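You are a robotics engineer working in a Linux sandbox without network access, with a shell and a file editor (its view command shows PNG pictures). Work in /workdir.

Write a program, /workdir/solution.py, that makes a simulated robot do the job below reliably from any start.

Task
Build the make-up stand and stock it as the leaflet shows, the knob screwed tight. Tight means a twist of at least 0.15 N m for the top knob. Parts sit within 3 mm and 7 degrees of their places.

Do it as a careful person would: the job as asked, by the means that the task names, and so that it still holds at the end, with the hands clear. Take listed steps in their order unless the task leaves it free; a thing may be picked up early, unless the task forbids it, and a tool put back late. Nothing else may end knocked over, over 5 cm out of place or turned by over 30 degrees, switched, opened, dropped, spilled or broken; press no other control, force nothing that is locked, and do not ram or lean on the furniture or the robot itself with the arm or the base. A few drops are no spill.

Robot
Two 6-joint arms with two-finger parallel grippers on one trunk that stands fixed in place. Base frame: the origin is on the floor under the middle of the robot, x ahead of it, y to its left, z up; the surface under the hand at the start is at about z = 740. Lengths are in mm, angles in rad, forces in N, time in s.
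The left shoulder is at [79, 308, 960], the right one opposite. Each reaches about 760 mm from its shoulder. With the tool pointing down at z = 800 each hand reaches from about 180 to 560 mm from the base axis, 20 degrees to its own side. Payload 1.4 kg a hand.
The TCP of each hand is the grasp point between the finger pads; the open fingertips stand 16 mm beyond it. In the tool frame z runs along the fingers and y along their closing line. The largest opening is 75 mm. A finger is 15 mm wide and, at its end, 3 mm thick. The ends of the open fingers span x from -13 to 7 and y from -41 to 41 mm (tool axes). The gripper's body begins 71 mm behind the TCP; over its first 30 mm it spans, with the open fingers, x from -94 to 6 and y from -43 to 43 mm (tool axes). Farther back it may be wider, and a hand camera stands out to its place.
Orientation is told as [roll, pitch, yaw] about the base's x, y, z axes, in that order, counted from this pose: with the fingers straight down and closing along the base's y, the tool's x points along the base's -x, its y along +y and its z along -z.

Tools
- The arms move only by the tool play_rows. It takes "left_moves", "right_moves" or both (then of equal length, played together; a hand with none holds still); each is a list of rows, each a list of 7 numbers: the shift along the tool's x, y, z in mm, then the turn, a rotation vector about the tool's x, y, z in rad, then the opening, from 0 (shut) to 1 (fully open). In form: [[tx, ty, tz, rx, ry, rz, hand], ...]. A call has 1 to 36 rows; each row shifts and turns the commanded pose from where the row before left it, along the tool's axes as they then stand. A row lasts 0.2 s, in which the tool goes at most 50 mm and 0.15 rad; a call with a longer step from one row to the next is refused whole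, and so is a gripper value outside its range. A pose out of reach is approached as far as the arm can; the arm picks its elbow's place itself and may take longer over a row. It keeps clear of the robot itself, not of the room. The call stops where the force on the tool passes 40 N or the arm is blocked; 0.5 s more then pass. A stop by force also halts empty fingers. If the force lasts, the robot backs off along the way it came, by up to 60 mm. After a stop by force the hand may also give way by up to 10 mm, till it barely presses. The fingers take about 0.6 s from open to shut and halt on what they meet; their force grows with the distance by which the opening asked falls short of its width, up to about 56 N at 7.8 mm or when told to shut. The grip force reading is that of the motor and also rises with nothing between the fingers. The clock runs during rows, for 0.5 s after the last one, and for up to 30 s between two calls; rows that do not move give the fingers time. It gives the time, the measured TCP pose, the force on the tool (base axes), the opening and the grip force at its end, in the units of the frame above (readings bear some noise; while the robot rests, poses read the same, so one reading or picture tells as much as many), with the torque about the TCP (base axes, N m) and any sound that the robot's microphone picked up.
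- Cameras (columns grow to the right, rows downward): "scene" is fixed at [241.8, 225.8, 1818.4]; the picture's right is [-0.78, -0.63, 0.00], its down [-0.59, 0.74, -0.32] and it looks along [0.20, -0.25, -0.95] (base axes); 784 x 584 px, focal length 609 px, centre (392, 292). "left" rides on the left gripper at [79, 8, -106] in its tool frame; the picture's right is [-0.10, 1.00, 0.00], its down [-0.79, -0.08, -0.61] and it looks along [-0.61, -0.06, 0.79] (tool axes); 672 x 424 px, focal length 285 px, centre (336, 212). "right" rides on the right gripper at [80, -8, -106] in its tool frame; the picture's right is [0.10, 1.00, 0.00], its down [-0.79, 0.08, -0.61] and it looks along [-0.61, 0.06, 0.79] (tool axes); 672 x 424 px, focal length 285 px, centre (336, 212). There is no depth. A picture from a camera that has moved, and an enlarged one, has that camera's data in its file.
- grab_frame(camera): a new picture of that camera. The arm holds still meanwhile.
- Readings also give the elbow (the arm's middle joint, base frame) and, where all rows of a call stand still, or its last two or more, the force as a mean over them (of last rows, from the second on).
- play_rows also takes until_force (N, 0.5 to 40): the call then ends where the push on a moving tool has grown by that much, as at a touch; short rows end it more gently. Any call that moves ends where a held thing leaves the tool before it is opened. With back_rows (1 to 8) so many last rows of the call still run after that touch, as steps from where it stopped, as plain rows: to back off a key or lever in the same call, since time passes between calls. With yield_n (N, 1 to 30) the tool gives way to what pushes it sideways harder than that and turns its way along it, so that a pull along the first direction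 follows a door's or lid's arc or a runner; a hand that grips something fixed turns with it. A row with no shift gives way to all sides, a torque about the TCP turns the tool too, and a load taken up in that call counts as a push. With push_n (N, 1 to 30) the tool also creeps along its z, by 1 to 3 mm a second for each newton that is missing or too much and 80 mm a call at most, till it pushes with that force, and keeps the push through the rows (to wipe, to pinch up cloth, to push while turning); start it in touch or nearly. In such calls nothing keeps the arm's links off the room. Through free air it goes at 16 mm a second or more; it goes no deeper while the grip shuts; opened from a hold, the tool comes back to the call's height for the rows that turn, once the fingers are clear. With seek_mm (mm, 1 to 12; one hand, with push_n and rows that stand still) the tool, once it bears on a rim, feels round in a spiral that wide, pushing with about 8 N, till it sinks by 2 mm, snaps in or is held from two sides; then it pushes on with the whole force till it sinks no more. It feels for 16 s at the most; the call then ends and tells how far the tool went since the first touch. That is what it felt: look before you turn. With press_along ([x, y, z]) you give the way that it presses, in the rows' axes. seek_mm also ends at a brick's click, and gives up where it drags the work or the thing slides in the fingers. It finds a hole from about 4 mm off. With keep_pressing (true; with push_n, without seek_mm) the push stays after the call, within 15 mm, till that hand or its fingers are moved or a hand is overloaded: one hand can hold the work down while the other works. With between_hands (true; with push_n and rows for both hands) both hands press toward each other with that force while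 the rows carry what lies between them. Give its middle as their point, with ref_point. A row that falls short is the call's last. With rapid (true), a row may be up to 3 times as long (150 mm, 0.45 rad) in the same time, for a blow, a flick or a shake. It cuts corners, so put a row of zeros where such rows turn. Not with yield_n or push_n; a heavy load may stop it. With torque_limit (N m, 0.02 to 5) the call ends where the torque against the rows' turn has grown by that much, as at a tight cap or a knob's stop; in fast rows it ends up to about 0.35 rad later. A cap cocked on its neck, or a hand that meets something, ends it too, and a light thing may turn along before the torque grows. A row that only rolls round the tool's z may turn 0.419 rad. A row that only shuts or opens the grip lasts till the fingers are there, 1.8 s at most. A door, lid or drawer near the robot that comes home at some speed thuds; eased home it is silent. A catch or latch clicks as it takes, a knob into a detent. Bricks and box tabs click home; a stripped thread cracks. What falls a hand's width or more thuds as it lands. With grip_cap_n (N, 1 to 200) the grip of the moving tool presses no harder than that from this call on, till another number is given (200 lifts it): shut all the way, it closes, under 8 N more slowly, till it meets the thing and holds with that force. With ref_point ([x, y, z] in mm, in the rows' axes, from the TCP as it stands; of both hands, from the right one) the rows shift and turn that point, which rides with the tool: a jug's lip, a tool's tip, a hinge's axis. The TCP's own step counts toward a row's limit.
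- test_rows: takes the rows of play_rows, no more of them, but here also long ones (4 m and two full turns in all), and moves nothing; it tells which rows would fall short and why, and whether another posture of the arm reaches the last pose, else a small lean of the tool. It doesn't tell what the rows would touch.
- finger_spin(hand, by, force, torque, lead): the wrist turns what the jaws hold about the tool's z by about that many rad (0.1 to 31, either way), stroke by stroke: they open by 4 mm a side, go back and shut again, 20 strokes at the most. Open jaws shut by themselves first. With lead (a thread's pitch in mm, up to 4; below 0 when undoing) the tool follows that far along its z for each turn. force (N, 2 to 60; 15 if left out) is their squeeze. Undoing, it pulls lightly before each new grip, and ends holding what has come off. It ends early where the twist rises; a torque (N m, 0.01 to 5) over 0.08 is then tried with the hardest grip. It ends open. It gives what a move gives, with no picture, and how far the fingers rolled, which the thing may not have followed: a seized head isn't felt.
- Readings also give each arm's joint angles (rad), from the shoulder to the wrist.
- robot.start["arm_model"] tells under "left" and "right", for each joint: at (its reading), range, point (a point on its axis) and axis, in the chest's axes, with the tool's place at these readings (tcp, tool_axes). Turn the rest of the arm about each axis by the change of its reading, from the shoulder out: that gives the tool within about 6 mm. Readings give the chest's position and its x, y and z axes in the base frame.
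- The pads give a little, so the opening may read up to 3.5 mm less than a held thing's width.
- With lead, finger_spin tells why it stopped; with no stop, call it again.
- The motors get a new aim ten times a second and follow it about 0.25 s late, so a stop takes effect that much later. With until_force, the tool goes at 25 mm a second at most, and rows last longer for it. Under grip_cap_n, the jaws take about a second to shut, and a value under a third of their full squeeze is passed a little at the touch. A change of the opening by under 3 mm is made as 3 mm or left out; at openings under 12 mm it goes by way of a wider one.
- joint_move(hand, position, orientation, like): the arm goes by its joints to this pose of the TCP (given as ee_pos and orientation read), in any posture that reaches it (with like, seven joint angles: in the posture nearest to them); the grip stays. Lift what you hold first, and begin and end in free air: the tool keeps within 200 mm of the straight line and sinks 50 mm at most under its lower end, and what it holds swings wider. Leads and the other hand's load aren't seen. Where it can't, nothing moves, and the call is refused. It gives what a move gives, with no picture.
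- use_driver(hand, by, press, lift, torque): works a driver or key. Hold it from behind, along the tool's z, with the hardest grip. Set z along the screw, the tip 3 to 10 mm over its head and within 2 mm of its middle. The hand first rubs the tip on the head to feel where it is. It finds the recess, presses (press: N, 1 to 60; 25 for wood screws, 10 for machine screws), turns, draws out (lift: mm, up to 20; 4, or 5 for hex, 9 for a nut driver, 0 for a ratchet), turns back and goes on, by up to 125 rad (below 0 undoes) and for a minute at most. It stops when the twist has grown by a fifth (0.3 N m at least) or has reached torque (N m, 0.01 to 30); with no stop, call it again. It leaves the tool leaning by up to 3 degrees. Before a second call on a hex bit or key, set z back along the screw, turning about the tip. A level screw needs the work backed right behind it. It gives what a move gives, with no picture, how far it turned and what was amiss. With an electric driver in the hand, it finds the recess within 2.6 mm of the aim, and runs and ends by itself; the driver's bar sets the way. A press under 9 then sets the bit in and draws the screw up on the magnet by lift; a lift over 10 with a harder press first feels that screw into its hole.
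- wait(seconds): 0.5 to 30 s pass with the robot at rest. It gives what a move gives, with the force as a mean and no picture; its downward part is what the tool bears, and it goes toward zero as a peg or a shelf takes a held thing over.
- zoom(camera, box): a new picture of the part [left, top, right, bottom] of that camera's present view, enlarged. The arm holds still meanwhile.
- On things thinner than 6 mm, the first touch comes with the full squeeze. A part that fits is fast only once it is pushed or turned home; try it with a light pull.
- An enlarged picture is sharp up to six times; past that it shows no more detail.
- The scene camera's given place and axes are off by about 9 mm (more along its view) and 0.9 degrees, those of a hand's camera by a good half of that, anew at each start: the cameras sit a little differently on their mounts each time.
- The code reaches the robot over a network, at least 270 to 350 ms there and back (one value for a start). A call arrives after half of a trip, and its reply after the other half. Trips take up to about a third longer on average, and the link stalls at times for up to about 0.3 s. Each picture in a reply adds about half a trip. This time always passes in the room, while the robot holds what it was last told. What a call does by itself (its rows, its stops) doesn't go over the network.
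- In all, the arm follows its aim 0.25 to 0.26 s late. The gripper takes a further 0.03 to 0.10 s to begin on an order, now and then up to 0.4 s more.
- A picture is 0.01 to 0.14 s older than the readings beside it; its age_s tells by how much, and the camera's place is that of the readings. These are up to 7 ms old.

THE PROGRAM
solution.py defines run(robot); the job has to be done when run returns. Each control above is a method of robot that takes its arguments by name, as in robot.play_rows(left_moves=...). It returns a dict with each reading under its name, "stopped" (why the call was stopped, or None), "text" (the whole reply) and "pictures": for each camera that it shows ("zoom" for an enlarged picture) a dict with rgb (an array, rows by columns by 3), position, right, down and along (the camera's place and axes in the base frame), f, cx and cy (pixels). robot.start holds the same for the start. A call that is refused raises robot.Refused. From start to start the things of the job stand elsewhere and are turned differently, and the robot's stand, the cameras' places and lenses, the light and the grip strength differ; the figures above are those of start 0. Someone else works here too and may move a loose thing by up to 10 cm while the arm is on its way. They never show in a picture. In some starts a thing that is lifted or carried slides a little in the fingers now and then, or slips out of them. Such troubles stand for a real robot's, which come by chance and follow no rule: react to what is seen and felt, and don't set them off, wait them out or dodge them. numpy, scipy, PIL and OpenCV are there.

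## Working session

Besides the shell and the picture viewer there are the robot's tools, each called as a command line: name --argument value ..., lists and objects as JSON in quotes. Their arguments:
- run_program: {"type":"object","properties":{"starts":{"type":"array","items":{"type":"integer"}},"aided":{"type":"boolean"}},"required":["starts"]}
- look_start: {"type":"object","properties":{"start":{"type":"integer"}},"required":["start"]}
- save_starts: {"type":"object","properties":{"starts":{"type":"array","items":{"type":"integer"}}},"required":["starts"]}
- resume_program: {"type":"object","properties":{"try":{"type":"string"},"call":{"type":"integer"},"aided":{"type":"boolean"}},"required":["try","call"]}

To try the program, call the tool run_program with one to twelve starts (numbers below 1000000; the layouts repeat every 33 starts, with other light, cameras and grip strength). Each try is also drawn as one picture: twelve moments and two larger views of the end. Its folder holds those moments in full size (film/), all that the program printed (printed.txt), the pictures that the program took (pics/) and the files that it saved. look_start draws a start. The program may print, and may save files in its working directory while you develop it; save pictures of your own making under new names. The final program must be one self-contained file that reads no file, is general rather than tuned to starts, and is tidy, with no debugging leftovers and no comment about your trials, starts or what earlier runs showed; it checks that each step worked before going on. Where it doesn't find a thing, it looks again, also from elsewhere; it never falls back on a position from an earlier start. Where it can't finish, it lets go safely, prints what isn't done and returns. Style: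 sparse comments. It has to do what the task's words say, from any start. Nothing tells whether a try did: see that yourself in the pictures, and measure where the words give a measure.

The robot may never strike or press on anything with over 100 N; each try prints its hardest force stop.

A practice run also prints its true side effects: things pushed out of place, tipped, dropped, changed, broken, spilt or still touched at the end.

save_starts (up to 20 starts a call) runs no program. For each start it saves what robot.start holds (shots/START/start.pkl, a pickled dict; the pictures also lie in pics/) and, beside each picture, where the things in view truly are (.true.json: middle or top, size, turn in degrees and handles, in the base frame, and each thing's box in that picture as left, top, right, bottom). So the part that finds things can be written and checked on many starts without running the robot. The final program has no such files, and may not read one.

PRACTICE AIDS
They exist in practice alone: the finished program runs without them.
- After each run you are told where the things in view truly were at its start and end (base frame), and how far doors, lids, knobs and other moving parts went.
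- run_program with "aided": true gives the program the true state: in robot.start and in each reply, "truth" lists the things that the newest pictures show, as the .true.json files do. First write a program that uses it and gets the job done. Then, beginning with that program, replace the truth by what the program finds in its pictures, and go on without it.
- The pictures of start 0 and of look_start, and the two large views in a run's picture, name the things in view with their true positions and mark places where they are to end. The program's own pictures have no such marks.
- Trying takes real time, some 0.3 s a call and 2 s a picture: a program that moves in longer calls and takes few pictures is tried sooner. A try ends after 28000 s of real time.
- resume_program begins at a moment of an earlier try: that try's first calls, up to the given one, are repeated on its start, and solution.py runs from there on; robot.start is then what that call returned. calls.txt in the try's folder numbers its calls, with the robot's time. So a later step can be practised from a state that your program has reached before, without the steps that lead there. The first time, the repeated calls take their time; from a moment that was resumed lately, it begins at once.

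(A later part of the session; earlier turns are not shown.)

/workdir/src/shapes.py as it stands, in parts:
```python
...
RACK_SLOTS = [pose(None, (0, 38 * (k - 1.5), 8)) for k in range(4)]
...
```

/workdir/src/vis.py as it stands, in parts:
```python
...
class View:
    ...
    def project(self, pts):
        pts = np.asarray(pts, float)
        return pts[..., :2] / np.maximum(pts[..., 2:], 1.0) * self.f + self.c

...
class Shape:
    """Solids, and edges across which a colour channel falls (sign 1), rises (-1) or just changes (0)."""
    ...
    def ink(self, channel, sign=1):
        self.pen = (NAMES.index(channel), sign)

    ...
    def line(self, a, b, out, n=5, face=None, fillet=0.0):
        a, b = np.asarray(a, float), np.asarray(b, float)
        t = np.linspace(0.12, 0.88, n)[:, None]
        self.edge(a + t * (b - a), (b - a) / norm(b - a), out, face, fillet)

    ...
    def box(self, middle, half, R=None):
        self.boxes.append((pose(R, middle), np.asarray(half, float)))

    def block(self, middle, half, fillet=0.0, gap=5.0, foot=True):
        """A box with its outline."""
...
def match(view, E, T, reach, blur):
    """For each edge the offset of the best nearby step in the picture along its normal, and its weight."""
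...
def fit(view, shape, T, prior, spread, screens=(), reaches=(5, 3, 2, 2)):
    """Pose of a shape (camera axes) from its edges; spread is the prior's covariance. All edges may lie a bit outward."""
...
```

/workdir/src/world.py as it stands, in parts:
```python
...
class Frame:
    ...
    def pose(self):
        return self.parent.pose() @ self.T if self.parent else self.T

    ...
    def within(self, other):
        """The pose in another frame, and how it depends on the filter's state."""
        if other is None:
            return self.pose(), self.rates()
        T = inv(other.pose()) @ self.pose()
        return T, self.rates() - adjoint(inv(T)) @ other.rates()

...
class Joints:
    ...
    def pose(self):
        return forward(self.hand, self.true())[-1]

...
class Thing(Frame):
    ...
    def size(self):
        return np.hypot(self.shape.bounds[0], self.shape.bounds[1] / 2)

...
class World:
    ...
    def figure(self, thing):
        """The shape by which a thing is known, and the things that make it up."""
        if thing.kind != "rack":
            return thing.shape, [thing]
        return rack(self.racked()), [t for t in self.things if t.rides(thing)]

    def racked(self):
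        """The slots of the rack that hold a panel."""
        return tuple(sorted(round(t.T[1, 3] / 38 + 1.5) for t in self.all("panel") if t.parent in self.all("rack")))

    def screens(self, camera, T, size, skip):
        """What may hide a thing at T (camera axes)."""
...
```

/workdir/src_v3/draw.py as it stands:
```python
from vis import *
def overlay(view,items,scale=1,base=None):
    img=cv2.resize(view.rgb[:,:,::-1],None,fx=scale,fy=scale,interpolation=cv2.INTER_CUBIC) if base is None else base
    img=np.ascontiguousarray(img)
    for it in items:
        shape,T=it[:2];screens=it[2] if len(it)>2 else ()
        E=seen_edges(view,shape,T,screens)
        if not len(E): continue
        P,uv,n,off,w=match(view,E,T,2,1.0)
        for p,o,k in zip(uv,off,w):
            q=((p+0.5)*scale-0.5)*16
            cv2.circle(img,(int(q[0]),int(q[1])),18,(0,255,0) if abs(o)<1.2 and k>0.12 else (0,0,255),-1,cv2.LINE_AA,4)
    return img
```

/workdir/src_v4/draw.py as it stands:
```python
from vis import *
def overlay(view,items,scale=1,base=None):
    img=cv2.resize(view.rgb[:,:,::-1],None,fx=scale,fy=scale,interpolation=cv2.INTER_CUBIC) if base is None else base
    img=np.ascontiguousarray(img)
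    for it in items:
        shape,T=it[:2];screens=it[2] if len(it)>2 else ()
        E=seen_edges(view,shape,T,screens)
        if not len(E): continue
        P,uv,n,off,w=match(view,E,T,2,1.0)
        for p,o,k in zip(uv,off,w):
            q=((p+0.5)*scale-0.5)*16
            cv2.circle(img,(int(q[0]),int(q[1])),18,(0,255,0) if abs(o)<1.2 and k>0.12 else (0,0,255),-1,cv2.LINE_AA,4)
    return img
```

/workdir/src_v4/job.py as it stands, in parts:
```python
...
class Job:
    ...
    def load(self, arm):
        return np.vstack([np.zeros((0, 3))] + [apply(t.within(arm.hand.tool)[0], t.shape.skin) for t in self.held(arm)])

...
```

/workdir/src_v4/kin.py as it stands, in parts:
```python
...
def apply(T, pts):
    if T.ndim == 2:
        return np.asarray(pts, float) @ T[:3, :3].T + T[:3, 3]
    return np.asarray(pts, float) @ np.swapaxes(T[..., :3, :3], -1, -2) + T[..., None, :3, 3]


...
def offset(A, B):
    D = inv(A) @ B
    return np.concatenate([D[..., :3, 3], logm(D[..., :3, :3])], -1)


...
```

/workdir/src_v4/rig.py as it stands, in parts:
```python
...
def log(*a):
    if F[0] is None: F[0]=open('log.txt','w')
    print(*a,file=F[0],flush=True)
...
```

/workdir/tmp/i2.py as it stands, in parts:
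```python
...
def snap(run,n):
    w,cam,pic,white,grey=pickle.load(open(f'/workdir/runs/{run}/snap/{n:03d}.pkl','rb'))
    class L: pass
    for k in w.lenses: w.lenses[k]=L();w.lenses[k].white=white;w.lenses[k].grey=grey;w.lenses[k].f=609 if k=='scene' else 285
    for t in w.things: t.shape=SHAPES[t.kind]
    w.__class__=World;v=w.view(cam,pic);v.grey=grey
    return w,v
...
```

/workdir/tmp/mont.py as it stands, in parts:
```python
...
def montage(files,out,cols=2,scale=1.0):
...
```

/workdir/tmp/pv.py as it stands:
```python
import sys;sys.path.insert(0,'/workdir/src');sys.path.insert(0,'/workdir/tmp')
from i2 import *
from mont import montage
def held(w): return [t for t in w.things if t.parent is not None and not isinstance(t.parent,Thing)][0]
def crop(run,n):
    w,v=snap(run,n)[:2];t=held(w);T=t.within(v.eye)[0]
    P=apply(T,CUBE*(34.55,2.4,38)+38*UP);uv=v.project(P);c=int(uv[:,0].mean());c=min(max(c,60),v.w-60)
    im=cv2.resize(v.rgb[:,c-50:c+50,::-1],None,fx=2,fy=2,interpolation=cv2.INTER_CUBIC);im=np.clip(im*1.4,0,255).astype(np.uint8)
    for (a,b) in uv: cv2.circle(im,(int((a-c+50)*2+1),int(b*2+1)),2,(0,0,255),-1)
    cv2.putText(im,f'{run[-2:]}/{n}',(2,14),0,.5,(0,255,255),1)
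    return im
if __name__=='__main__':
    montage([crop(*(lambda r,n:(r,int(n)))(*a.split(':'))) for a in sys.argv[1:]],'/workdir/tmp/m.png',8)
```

```bash
cd /workdir/tmp; cat > q1.py <<'E'
from i2 import *
ims=[]
for run,n in (('033_start3',65),('033_start3',69),('033_start5',61),('033_start5',64)):
    w,v=snap(run,n); ims.append(np.ascontiguousarray(v.rgb[:,:,::-1]))
montage(ims,'m.png',2)
E
OMP_NUM_THREADS=1 python q1.py; cat mont.py; grep -n "MOVE\|rac:" ../runs/033_start5/log.txt | sed -n 1,80p | cut -c1-170
```

```text
import sys,cv2,numpy as np
def montage(files,out,cols=2,scale=1.0):
    ims=[cv2.imread(f) if isinstance(f,str) else f for f in files]
    ims=[cv2.resize(i,None,fx=scale,fy=scale,interpolation=cv2.INTER_AREA) if scale!=1 else i for i in ims]
    h=max(i.shape[0] for i in ims);w=max(i.shape[1] for i in ims)
    rows=(len(ims)+cols-1)//cols
    M=np.zeros((rows*h,cols*w,3),np.uint8)
    for k,i in enumerate(ims):
        M[k//cols*h:k//cols*h+i.shape[0],k%cols*w:k%cols*w+i.shape[1]]=i
    cv2.imwrite(out,M)
if __name__=='__main__':
    montage(sys.argv[4:],sys.argv[1],int(sys.argv[2]),float(sys.argv[3]))
9:  p5 scene f985 ?lar:0.92/1.0/0.43 lar:0.94/620/s32/d20.5 ?rac:0.95/1.0/0.40 ?rac:0.67/1.0/0.32 ?rac:0.64/1.0/0.29 ?rac:0.44/1.0/0.22 rac:0.96/293/s13/d12.6 ?jar:0.68/1
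13:  p7 right f285 lar:0.61/579/s4/d9.4 rac:0.96/284/s4/d4.7 sma:0.99/346/s0/d0.9 bas:0.69/200/s6/d2.6 kno:0.98/50/s4/d1.7 pan:0.98/49/s1/d0.9 pan:0.98/49/s1/d0.5 pan:0.9
17:  p9 left f285 lar:0.86/614/s3/d15.2 rac:0.90/234/s2/d1.8 sma:0.94/489/s1/d1.4 bas:0.37/208/s1/d0.9 kno:0.98/50/s6/d2.5 pan:1.00/41/s0/d0.7 pan:0.81/43/s0/d0.4 pan:0.8
22:  p12 scene f737 lar:0.86/618/s2/d0.6 rac:0.96/294/s3/d3.4 sma:0.96/518/s16/d4.2 bas:0.84/210/s2/d1.2 kno:1.00/46/s0/d0.3 jar:0.79/96/s0/d0.9 jar:0.76/96/s1/d1.0 jar:0
23:## c21 t51 MOVE large tier [570.3 321. ] left lean 25 score 35 to [543.1  94.3 754. ]
89:  p30 scene f740 rac:0.98/294/s1/d2.3 sma:0.97/471/s4/d2.3 bas:0.96/93/s0/d0.7 kno:1.00/46/s0/d0.2 jar:0.79/96/s1/d0.9 jar:0.79/96/s0/d0.9 jar:0.72/96/s0/d0.7 jar:0.73
90:## c68 t116 MOVE panel [532.9 469.2] left lean 28 score 30 to [546.  142.  757.9]
92:  p31 left f285 rac:0.97/301/s7/d1.8 pan:1.00/49/s0/d0.2 pan:1.00/49/s0/d0.1 pan:0.94/64/s1/d0.2 pan:0.96/51/s1/d0.2 jar:0.84/57/s1/d1.0
124:  p39 scene f740 rac:0.98/263/s3/d2.2 kno:1.00/46/s0/d0.2 jar:0.79/96/s0/d0.8 jar:0.77/96/s0/d0.8 jar:0.72/96/s0/d0.6 jar:0.74/95/s0/d0.7 var:0.86/87/s0/d0.6 var:0.87
125:## c92 t160 MOVE panel [498.6 471. ] left lean 40 score 25 to [597.   91.9 757.8]
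127:  p40 left f285 rac:0.96/248/s3/d2.2 pan:1.00/39/s0/d0.2 pan:0.90/49/s0/d0.1 pan:0.92/64/s0/d0.3 jar:0.73/33/s1/d0.5
160:  p49 scene f741 rac:0.99/228/s3/d2.1 sma:0.98/169/s1/d0.7 bas:1.00/38/s0/d0.2 kno:1.00/46/s0/d0.2 jar:0.78/96/s0/d0.7 jar:0.75/96/s0/d0.7 jar:0.71/96/s0/d0.6 jar:0.7
161:## c116 t202 MOVE panel [574.4 467.6] left lean 34 score 30 to [499.   93.8 758. ]
163:  p50 left f285 rac:0.96/228/s3/d1.0 pan:0.98/49/s0/d0.2 pan:0.95/64/s1/d0.3 jar:0.87/95/s1/d0.5
202:  p60 scene f741 rac:0.98/196/s23/d3.2 sma:0.97/518/s1/d0.6 bas:0.96/73/s1/d0.7 kno:1.00/46/s0/d0.3 jar:0.78/96/s0/d0.7 jar:0.77/96/s0/d0.7 jar:0.72/96/s0/d0.5 jar:0.
203:## c144 t247 MOVE panel [612.6 466.3] left lean 33 score 36 to [536.7 470.  748. ]
205:  p61 left f285 rac:0.97/94/s7/d2.8 kno:0.98/52/s2/d1.7 pan:1.00/50/s0/d0.2 jar:0.90/96/s0/d0.5 jar:0.69/36/s1/d0.6
216:  p64 left f285 lar:1.00/19/s2/d2.2 rac:0.91/43/s6/d2.4 kno:0.98/52/s4/d2.6 pan*:1.00/50/s0/d0.2 jar:0.89/95/s0/d0.5
220:  p65 left f479 rac:0.74/42/s1/d0.9 pan*:1.00/50/s0/d0.1
223:  p66 left f478 rac:0.72/40/s3/d1.3 pan*:1.00/50/s0/d0.1
234:  p67 left f478 rac:0.94/35/s2/d1.1 pan*:1.00/36/s0/d0.2
239:  p68 left f478 rac:0.76/41/s3/d1.7 pan*:1.00/50/s0/d0.1
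242:  p69 left f478 rac:0.57/35/s3/d1.6 pan*:1.00/50/s0/d0.0
245:  p70 left f478 rac:0.91/46/s1/d0.9 pan*:1.00/50/s0/d0.1
248:  p71 left f478 rac:0.81/42/s0/d0.4 pan*:1.00/50/s0/d0.0
251:  p72 left f478 rac:0.58/45/s3/d1.5 pan*:1.00/36/s0/d0.1
262:  p73 left f478 rac:0.91/35/s2/d1.2 pan*:1.00/36/s0/d0.1
267:  p74 left f478 rac:0.77/43/s3/d1.5 pan*:1.00/50/s0/d0.1
270:  p75 left f478 rac:0.59/41/s1/d0.8 pan*:1.00/50/s0/d0.1
281:  p76 left f478 rac:0.91/35/s3/d1.7 pan*:1.00/36/s0/d0.1
286:  p77 left f478 rac:0.79/43/s3/d1.4 pan*:1.00/50/s0/d0.1
289:  p78 left f478 rac:0.69/42/s2/d1.0 pan*:1.00/50/s0/d0.0
292:  p79 left f478 rac:0.72/40/s2/d1.1 pan*:1.00/50/s0/d0.1
303:  p80 left f478 rac:0.91/35/s1/d1.0 pan*:1.00/48/s0/d0.2
308:  p81 left f477 rac:0.78/41/s2/d1.2 pan*:1.00/50/s0/d0.1
311:  p82 left f478 rac:0.74/42/s1/d1.0 pan*:1.00/50/s0/d0.1
314:  p83 left f478 rac:0.75/40/s4/d1.6 pan*:1.00/50/s0/d0.0
325:  p84 left f478 rac:0.86/35/s1/d0.9 pan*:1.00/36/s0/d0.1
332:  p85 left f285 lar:0.81/62/s1/d1.4 rac:0.86/37/s6/d2.3 kno:1.00/52/s0/d0.4 pan*:1.00/50/s0/d0.1 jar:0.90/96/s2/d1.0
336:  p86 left f478 rac:0.90/30/s5/d1.9 pan*:1.00/50/s0/d0.1
339:  p87 left f478 rac:0.92/36/s10/d3.0 pan*:1.00/50/s0/d0.2
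346:  p88 left f478 rac:0.83/24/s1/d1.0 pan*:1.00/36/s0/d0.2
349:  p89 left f478 rac:0.85/27/s1/d0.5 pan*:1.00/36/s0/d0.1
354:  p90 left f285 rac:0.91/80/s2/d1.5 pan:1.00/50/s1/d1.4
356:  p91 left f285 lar:0.76/91/s2/d1.7 rac:0.93/80/s1/d0.7 kno:1.00/52/s1/d0.7 pan:1.00/50/s0/d0.3 pan:0.38/24/s0/d0.3 pan:1.00/27/s0/d0.5 jar:0.91/76/s0/d0.5 jar:0.81/3
361:  p95 scene f988 lar:0.80/361/s1/d2.8 rac:0.97/207/s3/d2.0 sma:0.99/402/s0/d1.2 bas:0.96/72/s0/d0.4 kno:1.00/46/s0/d0.1 pan:1.00/50/s0/d0.2 pan:0.98/56/s0/d0.4 pan:0.
363:  p96 scene f743 rac:0.97/207/s2/d1.5 sma:0.98/518/s0/d0.6 bas:0.99/72/s0/d0.4 kno:1.00/46/s0/d0.2 jar:0.79/95/s0/d0.6 jar:0.76/96/s0/d0.5 jar:0.72/96/s0/d0.6 jar:0.7
364:## c239 t400 MOVE base [548.3  92.8] left lean 42 score 29 to [548.3  92.8 740.1]
385:  p100 scene f743 rac:0.97/207/s1/d1.5 bas:1.00/17/s0/d0.2 kno:1.00/46/s0/d0.2 jar:0.77/96/s0/d0.6 jar:0.75/96/s0/d0.5 jar:0.70/96/s0/d0.5 jar:0.74/95/s0/d0.6 var:0.8
386:## c255 t438 MOVE panel [499.1 472.4] left lean 22 score 33 to [503.8 104.4 758. ]
388:  p101 left f285 rac:0.93/199/s5/d3.2 pan:0.86/64/s1/d0.5 jar:0.86/95/s0/d0.5
510:  p127 left f285 rac:0.98/143/s13/d3.8 pan*:0.85/34/s0/d0.7 jar:0.85/97/s12/d2.3
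514:  p128 left f459 rac:0.99/135/s2/d0.7 pan*:0.85/34/s0/d0.2
517:  p129 left f454 rac:0.97/141/s8/d1.7 pan*:0.91/34/s0/d0.5
520:  p130 left f468 rac:0.98/139/s3/d1.5 pan*:0.85/34/s0/d0.3
525:  p131 left f468 rac:0.99/140/s2/d0.9 pan*:0.82/34/s0/d1.1
528:  p132 left f469 rac:0.97/140/s1/d0.8 pan*:0.88/34/s0/d1.0
533:  p133 left f447 rac:0.97/135/s13/d2.6 pan*:0.85/34/s0/d0.2
536:  p134 left f463 rac:0.96/134/s3/d1.5 pan*:0.82/34/s0/d0.3
547:  p135 left f461 rac:0.98/134/s7/d2.4 pan*:0.82/34/s0/d0.5
550:  p136 left f465 rac:0.96/140/s2/d1.1 pan*:0.89/35/s2/d2.5
555:  p137 left f439 rac:0.97/137/s14/d2.9 pan*:0.91/35/s0/d0.2
558:  p138 left f441 rac:0.97/137/s13/d2.4 pan*:0.91/35/s0/d0.1
561:  p139 left f457 rac:0.96/135/s5/d1.8 pan*:0.83/35/s0/d0.3
568:  p140 left f455 rac:0.98/134/s6/d2.2 pan*:0.94/35/s0/d0.5
571:  p141 left f447 rac:0.99/136/s2/d1.1 pan*:0.86/35/s0/d0.3
577:  p142 left f439 rac:0.98/135/s14/d3.1 pan*:1.00/35/s0/d0.3
580:  p143 left f442 rac:0.99/142/s12/d2.1 pan*:1.00/35/s0/d0.1
583:  p144 left f466 rac:0.98/133/s7/d2.5 pan*:0.94/35/s0/d0.1
588:  p145 left f464 rac:0.98/133/s6/d2.3 pan*:0.83/35/s0/d0.6
591:  p146 left f462 rac:0.98/133/s3/d1.6 pan*:0.83/35/s0/d0.3
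594:  p147 left f468 rac:0.98/138/s7/d1.8 pan*:0.94/35/s0/d0.1
598:  p148 left f285 rac:0.99/143/s8/d2.6 pan*:0.89/35/s0/d0.3 jar:0.82/95/s3/d1.2
602:  p149 left f453 rac:0.99/142/s2/d1.1 pan*:0.94/35/s0/d0.1
605:  p150 left f448 rac:0.99/143/s12/d1.9 pan*:0.97/35/s0/d0.3
608:  p151 left f461 rac:0.97/141/s2/d1.1 pan*:0.91/35/s0/d0.4
611:  p152 left f465 rac:0.98/142/s1/d0.7 pan*:0.89/35/s0/d0.1
614:  p153 left f470 rac:0.99/141/s7/d1.8 pan*:0.86/35/s0/d0.3
635:  p155 left f285 rac:1.00/155/s7/d2.5 pan:0.92/50/s0/d0.2 jar:0.82/95/s4/d1.6
640:  p159 scene f988 lar:0.81/441/s1/d3.0 rac:0.99/161/s10/d2.8 sma:0.99/402/s0/d1.5 bas:0.93/73/s0/d0.4 kno:1.00/46/s0/d0.1 pan:0.51/53/s6/d3.4 pan:0.96/54/s0/d0.0 pan:
```

View /workdir/tmp/m.png

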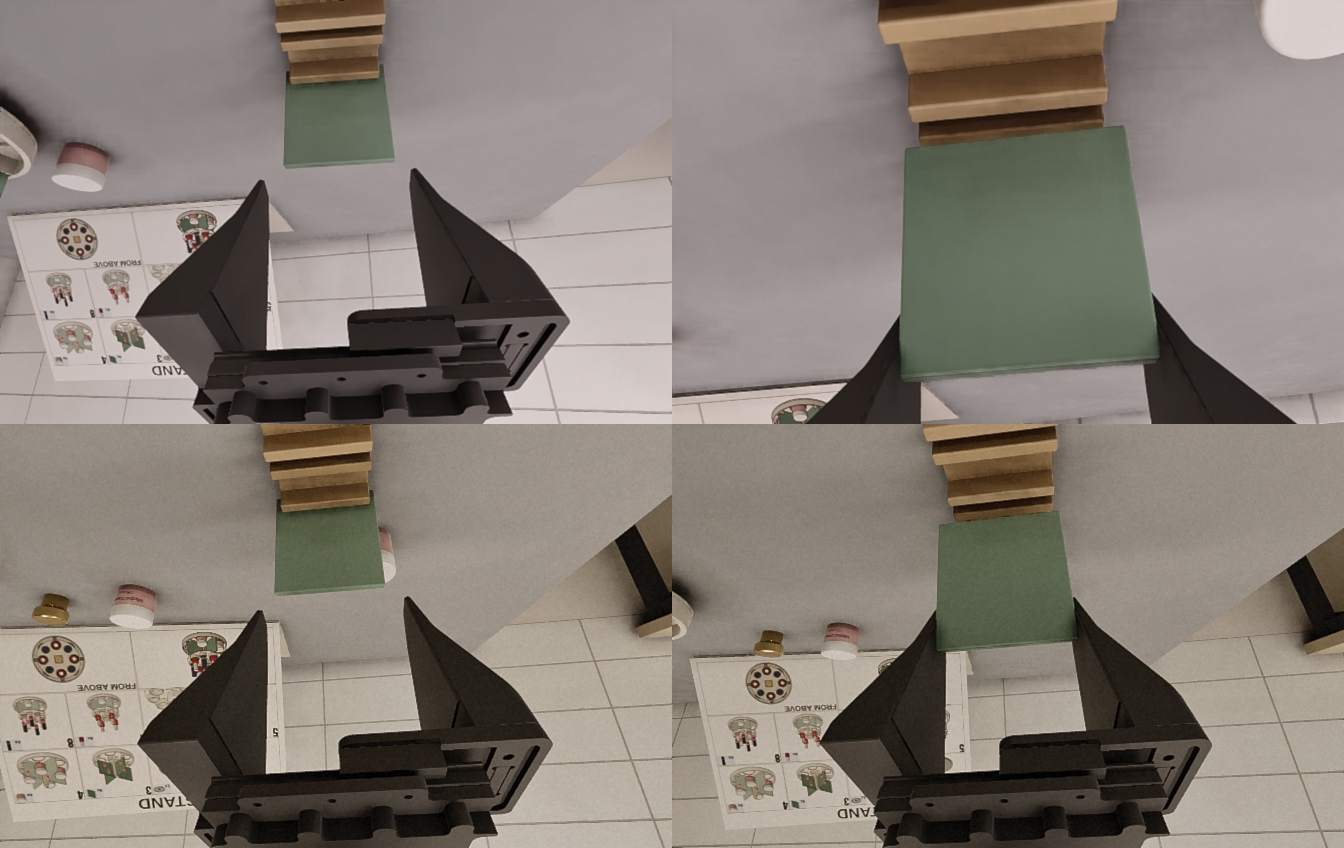

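```bash
cd /workdir/tmp; cat > q2.py <<'E'
from i2 import *
ims=[]
def cut(w,v,k=3,half=(110,70)):
    t=w.one('rack');T=t.within(v.eye)[0];c=v.project(apply(T,11*UP)).astype(int)
    im=cv2.copyMakeBorder(v.rgb[:,:,::-1],200,200,200,200,0)[c[1]+200-half[1]:c[1]+200+half[1],c[0]+200-half[0]:c[0]+200+half[0]]
    return cv2.resize(im,None,fx=k,fy=k,interpolation=cv2.INTER_CUBIC)
for run,n in (('033_start5',155),('033_start5',127),('033_start5',101),('033_start5',50),('033_start5',40),('033_start5',31)):
    w,v=snap(run,n); ims.append(cut(w,v,2.5,(130,80)))
montage(ims,'m.png',2)
E
OMP_NUM_THREADS=1 python q2.py
```

```text
(no output)
```

View /workdir/tmp/m.png

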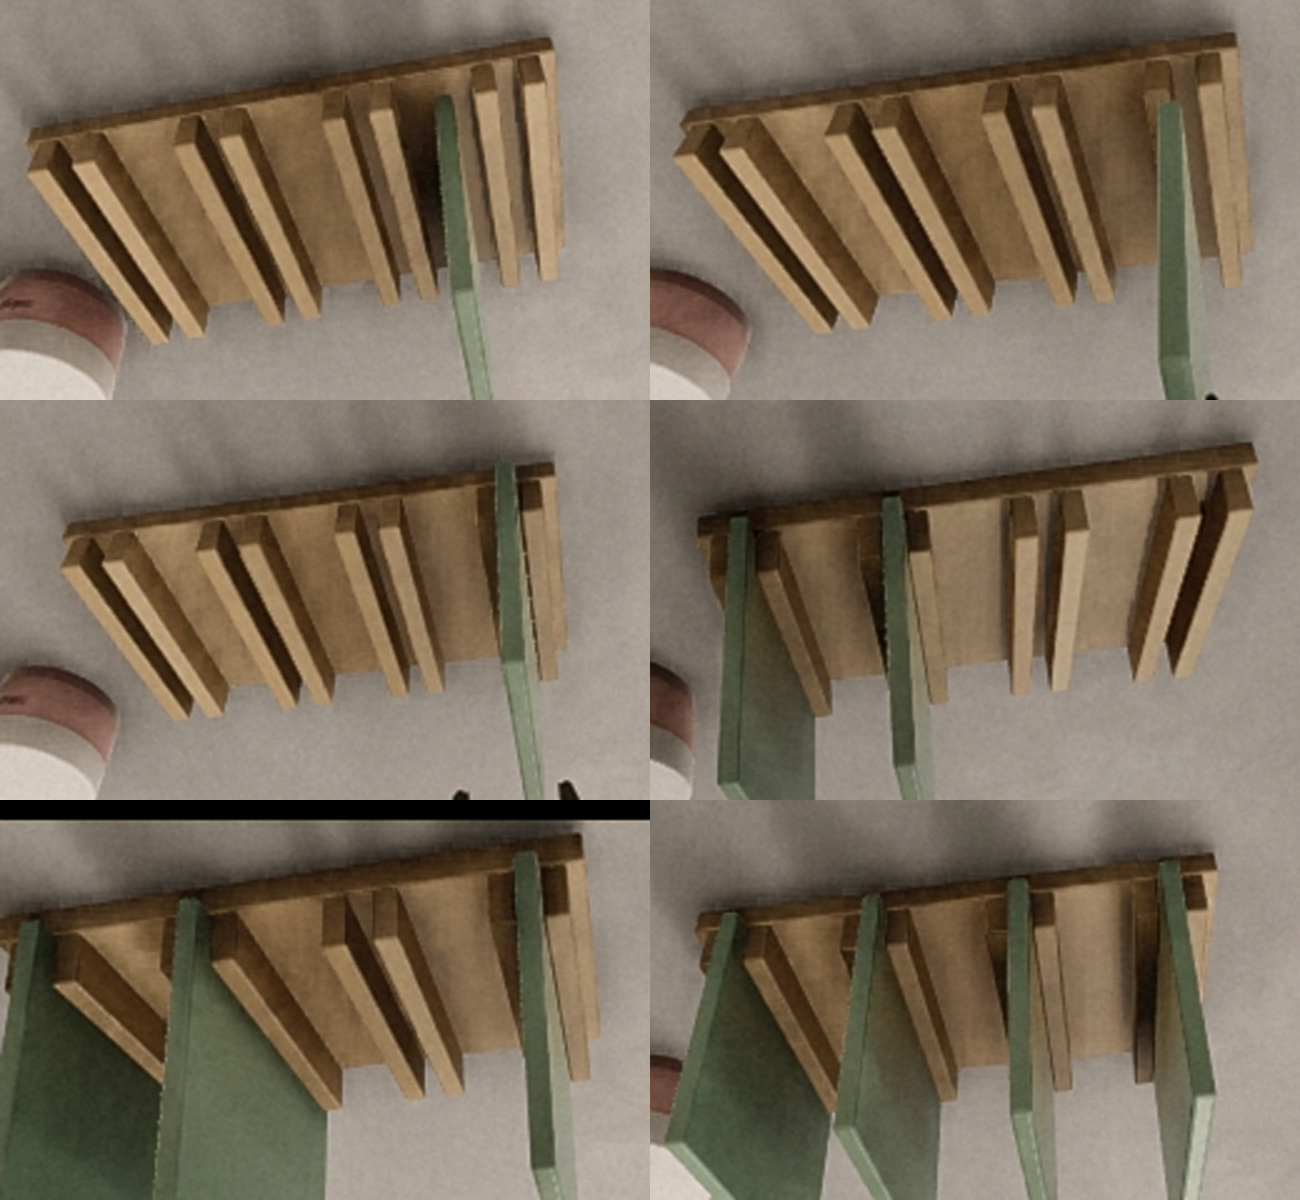

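```bash
cd /workdir/tmp; cat py.py; cat ed.py; cat > q3.py <<'E'
from i2 import *
import glob,re
# all hand-camera pictures with a well seen rack
L=[]
for d in sorted(glob.glob('../runs/03[23]_start*')):
    run=d.split('/')[-1]
    for l in open(d+'/log.txt'):
        m=re.match(r'  p(\d+) (left|right) f(\d+) .*rac:([\d.]+)/(\d+)',l)
        if m and '?' not in l: L.append((run,int(m[1]),int(m[3]),float(m[4]),int(m[5])))
pickle.dump(L,open('racks.pkl','wb'))
print(len(L))
from collections import Counter
print(Counter((r[0],r[4]>100) for r in L))
E
python q3.py
```

```text
import sys,re;sys.path.insert(0,'/workdir/src');sys.path.insert(0,'/workdir/tmp')
from pv import *
from draw import overlay
def seq(run,ns):
    T0=None;ims=[]
    for n in ns:
        w,v=snap(run,n);rec={}
        def trace(view,thing,shape,T,S,f,screens): rec[thing]=(shape,T,S,f,screens)
        w.trace=trace;t=held(w);old=t.T.copy()
        if T0 is not None: t.reset(t.parent,T0,np.full(6,.001));t.loosen(SLIP*1.2,inv(t.T))
        w.measure(v,w.one('large tier'));r=w.measure(v,t);T0=t.T.copy()
        ss=[offset(s.pose(),t.pose()@u) for s in seats(w,'panel') for u in turns(t.shape)];x=min(ss,key=lambda x:norm(x[:2])+30*norm(x[3:]))
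        P=apply(nudge(pose(),x),np.array([(34.55,0,0),(-34.55,0,0)]))
        if t in rec:
            shape,T,S,f,scr=rec[t];print(n,r,'%.2f'%f.quality,f.count,'wide' if np.trace(S[3:,3:])>.008 else '','in grip',inv(T0)[:3,3],'outer',P[0],'inner',P[1],'tip %.1f'%np.degrees(x[4]))
if __name__=='__main__':
    for a in sys.argv[1:]:
        run,lo,hi=a.split(':');print(run);seq(run,range(int(lo),int(hi)+1))
def sub(f,a,b):
    f='/workdir/src/'+f;s=open(f).read();assert s.count(a)==1,(f,a,s.count(a));open(f,'w').write(s.replace(a,b))
def cut(f,a,b,new):
    f='/workdir/src/'+f;s=open(f).read();assert s.count(a)==1,(f,a,s.count(a));i=s.index(a);k=s.index(b,i);open(f,'w').write(s[:i]+new+s[k:])
411
Counter({('033_start5', False): 41, ('033_start5', True): 38, ('033_start17', True): 31, ('033_start3', False): 24, ('033_start10', False): 23, ('033_start7', True): 20, ('032_start15', False): 19, ('033_start3', True): 18, ('032_start15', True): 17, ('032_start47', True): 17, ('033_start9', True): 16, ('032_start18', True): 15, ('033_start10', True): 15, ('033_start11', True): 15, ('032_start16', True): 13, ('032_start18', False): 13, ('033_start17', False): 13, ('033_start2', True): 13, ('033_start7', False): 13, ('033_start2', False): 12, ('033_start11', False): 9, ('032_start47', False): 6, ('032_start16', False): 5, ('033_start9', False): 5})
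```

```bash
cd /workdir/tmp; cat > q4.py <<'E'
from i2 import *
import shapes,world as W_
def mk(pol,ends,ys=(3.4,8.8),top=14,n=6):
    @lru_cache
    def rack(full=()):
        s = Shape("gold", period=np.pi, soft=0.6)
        s.block(4 * UP, (29.8, 70, 4), 0.5)
        for slot in RACK_SLOTS:
            for side in (-1, 1):
                s.ink("light", pol)
                s.box(slot[:3, 3] + (0, side * 6.1, 3), (30, 2.7, 11))
                for y, out in ((ys[0], -1), (ys[1], 1)):
                    s.line(*apply(slot, [(-30, side * y, top), (30, side * y, top)]), (0, side * out, 0), n)
                s.ink("gold")
                for x in ends:
                    s.line(*apply(slot, [(30*x, side * ys[0], top), (30*x, side * ys[1], top)]), (x, 0, 0), 2, UP, .5)
                    for y, out in ((ys[0], -1), (ys[1], 1)):
                        s.line(*apply(slot, [(30*x, side * y, 6), (30*x, side * y, top)]), (x, 0, 0), 2, (0,side*out,0), .5)
        s.ink("green")
        for k in full:
            s.block(RACK_SLOTS[k][:3, 3] + 38 * UP, (34.55, 2.4, 38), 1, foot=False)
        return s
    return rack
def land(run,n,models):
    w,v=snap(run,n);t=w.one('rack');T,J=t.within(v.eye);parts=w.figure(t)[1];scr=w.screens(v.eye.pose(),T,t.size(),parts)
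    eye=inv(T)[:3,3];out=[]
    for m in models:
        sh=m(w.racked(),tuple(x for x in(-1,1) if x*eye[0]<25));S=np.diag(np.array([2,2,1,.005,.005,.01])**2);r=[]
        for dy in range(-15,16,3):
            T0=T@pose(None,(0,dy,0));f=fit(v,sh,T0,T0,S,scr);r.append((round(offset(T,f.T)[1]),f.quality,f.count,f.T))
        b={}
        for y,q,c,U in r: b[y]=max(b.get(y,(0,0,0)),(q,c,U),key=lambda a:a[0])
        top=sorted(b.items(),key=lambda a:-a[1][0]);k=[top[0]]+[a for a in top if abs(a[0]-top[0][0])>2][:1]
        out.append((k,sh))
    return out,v,scr,eye
if __name__=='__main__':
    ms=[lambda f,e:mk(0,())(f),lambda f,e:mk(1,())(f),lambda f,e:mk(1,e)(f)]
    L=pickle.load(open('racks.pkl','rb'));L=[l for l in L if l[4]<100][::7]
    for run,n,f,q,c in L:
        out,v,scr,eye=land(run,n,ms)
        print(run,n,f,eye.round(),*[' | '+' '.join('%+d:%.2f/%d'%(y,a[0],a[1]) for y,a in k) for k,_ in out])
E
OMP_NUM_THREADS=1 python q4.py
```

```text
032_start15 32 285 [-333.  266.  155.]  | +5:0.85/47 -2:0.51/47  | +4:0.91/47 -16:0.42/67  | +4:0.91/47 -16:0.42/67
032_start15 71 463 [  5. 141. 134.]  | +4:0.94/36 +9:0.77/39  | +4:0.94/36 +9:0.77/39  | +4:0.91/55 +9:0.55/58
032_start15 90 285 [-360.   91.  195.]  | +3:0.88/92 +9:0.61/96  | +3:0.88/92 -9:0.49/81  | +3:0.87/110 -9:0.45/97
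032_start16 110 285 [-216.  192.  243.]  | +0:0.97/30 +13:0.86/21  | +0:0.97/30 +12:0.67/21  | +0:0.97/30 +12:0.67/21
032_start18 76 446 [  9. 142. 134.]  | +0:0.95/44 -6:0.80/41  | +0:0.95/44 +5:0.67/48  | -1:0.94/70 +5:0.53/72
032_start18 156 285 [-619.  105.  206.]  | -3:0.71/65 +3:0.58/69  | -2:0.71/68 +9:0.40/75  | -2:0.76/84 +9:0.38/92
032_start47 105 285 [-456.  129.   76.]  | -3:0.69/80 -6:0.58/78  | -4:0.46/80 -9:0.38/78  | -3:0.49/91 -7:0.41/92
033_start10 53 461 [ 11. 184. 123.]  | +1:1.00/46 -7:0.78/40  | +0:0.87/46 -7:0.78/40  | +0:0.89/54 -7:0.78/40
033_start10 74 475 [  8. 176. 142.]  | +0:0.93/30 -5:0.88/24  | +0:0.80/30 -7:0.78/18  | +0:0.84/38 -7:0.78/18
033_start10 156 285 [-472.  244.  275.]  | +4:0.68/25 +7:0.25/28  | +4:0.68/25 -5:0.20/15  | +3:0.61/28 +6:0.24/33
033_start11 107 285 [-461.  310.   90.]  | +5:0.69/42 -2:0.67/36  | +5:0.57/40 +8:0.53/43  | +5:0.65/49 -2:0.56/45
033_start17 164 285 [ -9. 205. 194.]  | -5:0.96/80 -11:0.91/74  | -6:0.99/80 -16:0.54/70  | -5:0.96/103 -16:0.54/89
033_start17 256 285 [-369.  207.  272.]  | -7:0.92/83 +0:0.71/86  | -7:0.93/83 +6:0.58/90  | -7:0.93/99 +6:0.54/110
033_start2 60 285 [-201.  123.  204.]  | +3:0.99/94 +9:0.62/89  | +3:0.95/94 +15:0.47/81  | +3:0.95/96 +15:0.47/81
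033_start2 187 285 [-319.  146.  218.]  | +2:0.68/28 +8:0.67/27  | +3:0.79/28 +14:0.60/20  | +3:0.81/37 +14:0.64/28
033_start3 70 492 [  6. 144. 143.]  | +4:0.91/35 -1:0.74/34  | +4:0.94/36 +8:0.77/31  | +3:0.95/55 +8:0.58/50
033_start3 77 490 [  7. 142. 133.]  | +6:0.71/35 +1:0.65/34  | +6:0.80/35 +12:0.56/34  | +5:0.91/53 +8:0.48/52
033_start3 107 285 [-512.   62.  115.]  | +3:0.73/90 +9:0.49/97  | +4:0.66/91 -13:0.41/78  | +4:0.71/109 +16:0.39/128
033_start5 65 479 [ 11. 150. 145.]  | +6:0.95/41 +0:0.76/42  | +6:0.95/41 +9:0.74/46  | +5:0.94/68 +9:0.59/70
033_start5 72 478 [ 12. 147. 134.]  | +6:0.90/41 +1:0.68/40  | +7:0.87/47 -6:0.63/41  | +6:0.91/64 -6:0.52/56
033_start5 79 478 [ 11. 148. 135.]  | +0:0.90/40 +12:0.76/45  | +6:0.84/43 +11:0.70/47  | +5:0.94/68 +10:0.53/70
033_start5 86 478 [ 11. 189. 141.]  | +3:0.90/30 -3:0.79/24  | +2:0.70/30 -5:0.67/24  | +3:0.80/40 -5:0.60/30
033_start5 278 285 [-81. 152.  85.]  | -2:0.95/21 +6:0.94/17  | -5:0.95/21 +0:0.95/20  | -5:0.95/21 +0:0.95/20
033_start5 377 285 [-112.  237.  114.]  | -2:0.94/34 +2:0.94/34  | -4:0.94/35 +0:0.94/34  | -4:0.94/35 +0:0.94/34
033_start7 104 480 [ 13. 137. 156.]  | +2:0.95/43 +6:0.72/43  | +1:0.95/44 +6:0.72/43  | +1:0.96/67 +13:0.55/67
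033_start7 187 285 [-402.  314.  275.]  | -2:0.87/45 +6:0.52/50  | -3:0.89/45 +0:0.84/45  | -3:0.87/55 +0:0.86/56
033_start9 167 285 [-385.  203.  202.]  | -5:0.87/99 +1:0.84/93  | -6:0.86/99 +8:0.60/86  | -6:0.87/114 +6:0.57/102
```

```bash
cd /workdir; cat tmp/pl.py; for s in 2 3 5 7 9 10 11 17; do echo "start $s"; python tmp/sm.py 033_start$s | grep -i panel | cut -c1-150; done
```

```text
import sys,re
run,a,b=sys.argv[1],int(sys.argv[2]),int(sys.argv[3]);F='';print('==',run)
for l in open(f'/workdir/runs/{run}/log.txt'):
    m=re.match(r'(?:##|\s) c(\d+) t\d+ (.*)',l)
    if not m or not a<=int(m[1])<=b: continue
    if l.startswith('  c'):
        f=re.search(r'F \[(.*?)\]',l);F=f[1].split()[2]
    elif not m[2].startswith(('at grasp','gap','seen')): print(m[1],re.sub(r'\s+',' ',m[2]).replace('True','T').replace('False','F'),'Fz',F)
start 2
c59 t114 panel l34:30 looks 7 blind 0 nostand 0 gr 1 Fz 10 wedge [4.  0.2] wedge [8.  0.3] wedge [12.   0.9] wedge [16.  -0.5] put [-1.2 -0. 0.2] [-0.
c89 t169 panel l28:31 looks 8 blind 0 nostand 0 gr 1 Fz 4 wedge [3.1 0.3] put [-1.6 0.4 -0.2] [ 0.3 0.8 -0.9]
c135 t253 panel l22:31 looks 4 blind 4 nostand 0 gr 2 Fz 5 wedge [ 4.  -0.2] put [1.1 0.4 0.8] [ 0.2 -0.5 0.1]
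c158 t299 panel l22:32 looks 4 blind 3 nostand 0 gr 1 Fz 6 wedge [ 2.3 -0.2] put [ 1.8 -0.2 -0.1] [-0.2 0.1 -0.3]
start 3
c65 t115 panel l34:29 looks 7 blind 0 nostand 0 gr 1 Fz 8 wedge [4.  0.2] wedge [8.  0.4] wedge [12.   1.4] wedge [16.   0.1] put [-2.5 -0.4 0.4] [-0.
c94 t164 panel l28:32 looks 4 blind 0 nostand 0 gr 2 Fz 4 wedge [ 2.6 -0.1] put [-2.2 1.2 -0.2] [ 0.3 1.6 -0.2]
c135 t244 panel l28:30 looks 4 blind 0 nostand 0 gr 2 Fz 5 wedge [ 3.3 -0. ] put [-2.4 0.7 -0.2] [ 0.2 0.9 -0.4]
c158 t286 panel l33:37 looks 13 blind 0 nostand 2 gr 2 Fz 12 blocked f f f f again blocked f f f f again put [ 0. -0.7 0.2] [ 0.3 -0.3 0.3]
c223 t402 panel l28:32 looks 4 blind 0 nostand 0 gr 1 Fz 3 wedge [3. 0.] put [-2.7 0.6 -0.4] [ 0.2 1.2 -0.4]
start 5
c68 t116 panel l28:30 looks 4 blind 0 nostand 0 gr 1 Fz 10 wedge [1.5 0.2] put [-2.9 0.8 -0.7] [ 0.2 1.2 -1.4]
c92 t160 panel l40:25 looks 5 blind 3 nostand 0 gr 1 Fz 8 wedge [3.5 0. ] put [-0.2 -1.1 0.3] [ 0.3 0.2 -0.5]
c116 t202 panel l34:30 looks 6 blind 0 nostand 0 gr 2 Fz 5 wedge [2.8 0.1] put [-1.1 0. 0.6] [-0.3 1. -0.5]
c144 t247 panel l33:36 looks 26 blind 0 nostand 1 gr 1 Fz 14 blocked f f f f again blocked f f f f again blocked f f f f again blocked f f f f again b
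c255 t438 panel l22:33 looks 50 blind 0 nostand 0 gr 1 Fz 17 blocked f again blocked f again blocked f f f f again blocked f f f f again blocked f f f
c417 t681 panel l28:32 looks 4 blind 0 nostand 0 gr 2 Fz 10 wedge [ 4.  -0.4] put [0.4 0.9 1.2] [ 0. 0. -0.2]
start 7
c135 t221 panel l28:29 looks 10 blind 2 nostand 0 gr 1 Fz 4 wedge [ 3.8 -0.1] put [ 1.1 0.4 -0.5] [ 0.2 -0.4 0.2]
c170 t277 panel l0:29 looks 4 blind 0 nostand 0 gr 1 Fz 5 wedge [4.  0.2] put [-1.4 0. 0.4] [ 0.5 0.8 -0. ]
c193 t316 panel l15:32 looks 4 blind 0 nostand 0 gr 1 Fz 4 wedge [ 4.  -0.2] put [-1.6 -0.1 -0.1] [-0.2 1. 0.5]
c215 t353 panel l25:37 looks 6 blind 0 nostand 0 gr 2 Fz 19 blocked f f put [0. 0.5 0.4] [ 0.4 -0.2 0.2]
c243 t395 panel l22:29 looks 11 blind 3 nostand 0 gr 2 Fz 7 blocked f f f wedge [ 1.3 -0.4] wedge [ 2.5 -0.5] put [ 0.2 -0.2 0.6] [ 0.4 0.1 -0. ]
start 9
c66 t120 panel l22:30 looks 7 blind 0 nostand 0 gr 1 Fz 11 wedge [4.  0.3] wedge [8.  0.6] wedge [12.   1.6] wedge [16.   0.5] put [-2.1 0.1 -0.1] [ 0
c95 t168 panel l22:32 looks 4 blind 0 nostand 0 gr 1 Fz 3 wedge [ 4.  -0.2] put [-3.3 0.7 -0.8] [0.1 1.2 0.1]
c133 t237 panel l28:30 looks 5 blind 4 nostand 0 gr 1 Fz 6 wedge [3.7 0.2] put [ 1. -1.4 -0. ] [-0.1 0. -0.4]
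c157 t278 panel l22:31 looks 15 blind 0 nostand 0 gr 1 Fz 12 wedge [4.  0.2] wedge [8.  0.3] wedge [12.   0.9] wedge [16.  -0.8] again blocked f wedge
start 10
c60 t106 panel l22:31 looks 4 blind 3 nostand 0 gr 2 Fz 7 wedge [3.3 0.1] put [-0.4 0.3 0.1] [ 0.1 0.5 -0.4]
c83 t146 panel l22:32 looks 4 blind 0 nostand 0 gr 2 Fz 6 wedge [3.1 0.2] put [-2.1 0.5 0. ] [ 0. 1. -0.2]
c107 t185 panel l33:36 looks 4 blind 0 nostand 0 gr 1 Fz 3 put [ 0.2 -0.2 -0.3] [ 0.3 -0.4 0.3]
c129 t218 panel l15:32 looks 5 blind 4 nostand 0 gr 1 Fz 4 wedge [4.  0.1] put [ 1.7 -0.7 0.2] [-0.3 0.2 0. ]
c154 t262 panel l25:37 looks 6 blind 0 nostand 1 gr 1 Fz 13 blocked f put [ 0.4 -0.2 -0.2] [-0.1 -0.5 0.3]
c180 t298 panel l22:31 looks 8 blind 1 nostand 0 gr 1 Fz 10 wedge [3.2 0.3] wedge [6.4 0.1] wedge [8.7 0.8] wedge [10.6 -0.3] put [-0.8 -0. -0.2] [-0.
start 11
c69 t124 panel l34:27 looks 5 blind 4 nostand 0 gr 2 Fz 8 wedge [ 3.5 -0.1] put [-1. -1.2 2.3] [-0.6 0.6 0.2]
c95 t168 panel l34:28 looks 8 blind 4 nostand 0 gr 2 Fz 5 wedge [4.  0.1] wedge [ 4.4 -0.1] wedge [4.4 0.5] wedge [ 4.4 -1.3] put [ 0.7 0.2 -0. ] [ 0.
c128 t222 panel l22:31 looks 8 blind 0 nostand 0 gr 1 Fz 10 wedge [4.  0.2] wedge [8.  0.3] wedge [12.   0.8] wedge [16.  -0.8] put [-1.8 0.3 -0.5] [-
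c159 t271 panel l22:32 looks 6 blind 1 nostand 0 gr 2 Fz 4 wedge [ 3.1 -0. ] put [-1.5 0. 0.3] [-0.1 0.2 -0.2]
start 17
c64 t114 panel l22:30 looks 18 blind 0 nostand 0 gr 2 Fz 21 wedge [ 3.2 -0.2] wedge [ 7.2 -0.3] wedge [11.2  0.5] TROUBLE it does not go down blocked 
c126 t219 panel l22:30 looks 7 blind 0 nostand 0 gr 1 Fz 8 wedge [3.5 0.3] wedge [7.3 0.5] wedge [11.2  1.4] wedge [14.8  0.3] put [-2.2 0.3 -0.4] [ 0
c155 t272 panel l15:31 looks 39 blind 0 nostand 12 gr 1 Fz 16 wedge [ 3.6 -0.2] wedge [ 7.6 -0.6] wedge [11.6 -0.2] wedge [15.6 -2. ] again blocked f 
c269 t454 panel l22:31 looks 5 blind 0 nostand 0 gr 2 Fz 4 wedge [4.  0.1] put [-2.9 0.8 -0.5] [ 0.1 1.4 -0.2]
c310 t531 panel l22:31 looks 5 blind 4 nostand 0 gr 2 Fz 7 wedge [3.6 0.1] put [ 0.8 -0. 0.6] [ 0.1 -0. -0.6]
c336 t577 panel l15:32 looks 7 blind 6 nostand 0 gr 1 Fz 11 wedge [ 3.2 -0.5] wedge [ 6.1 -0.8] put [ 0.5 -0.2 1.2] [-0.1 -0. -0.1]
```

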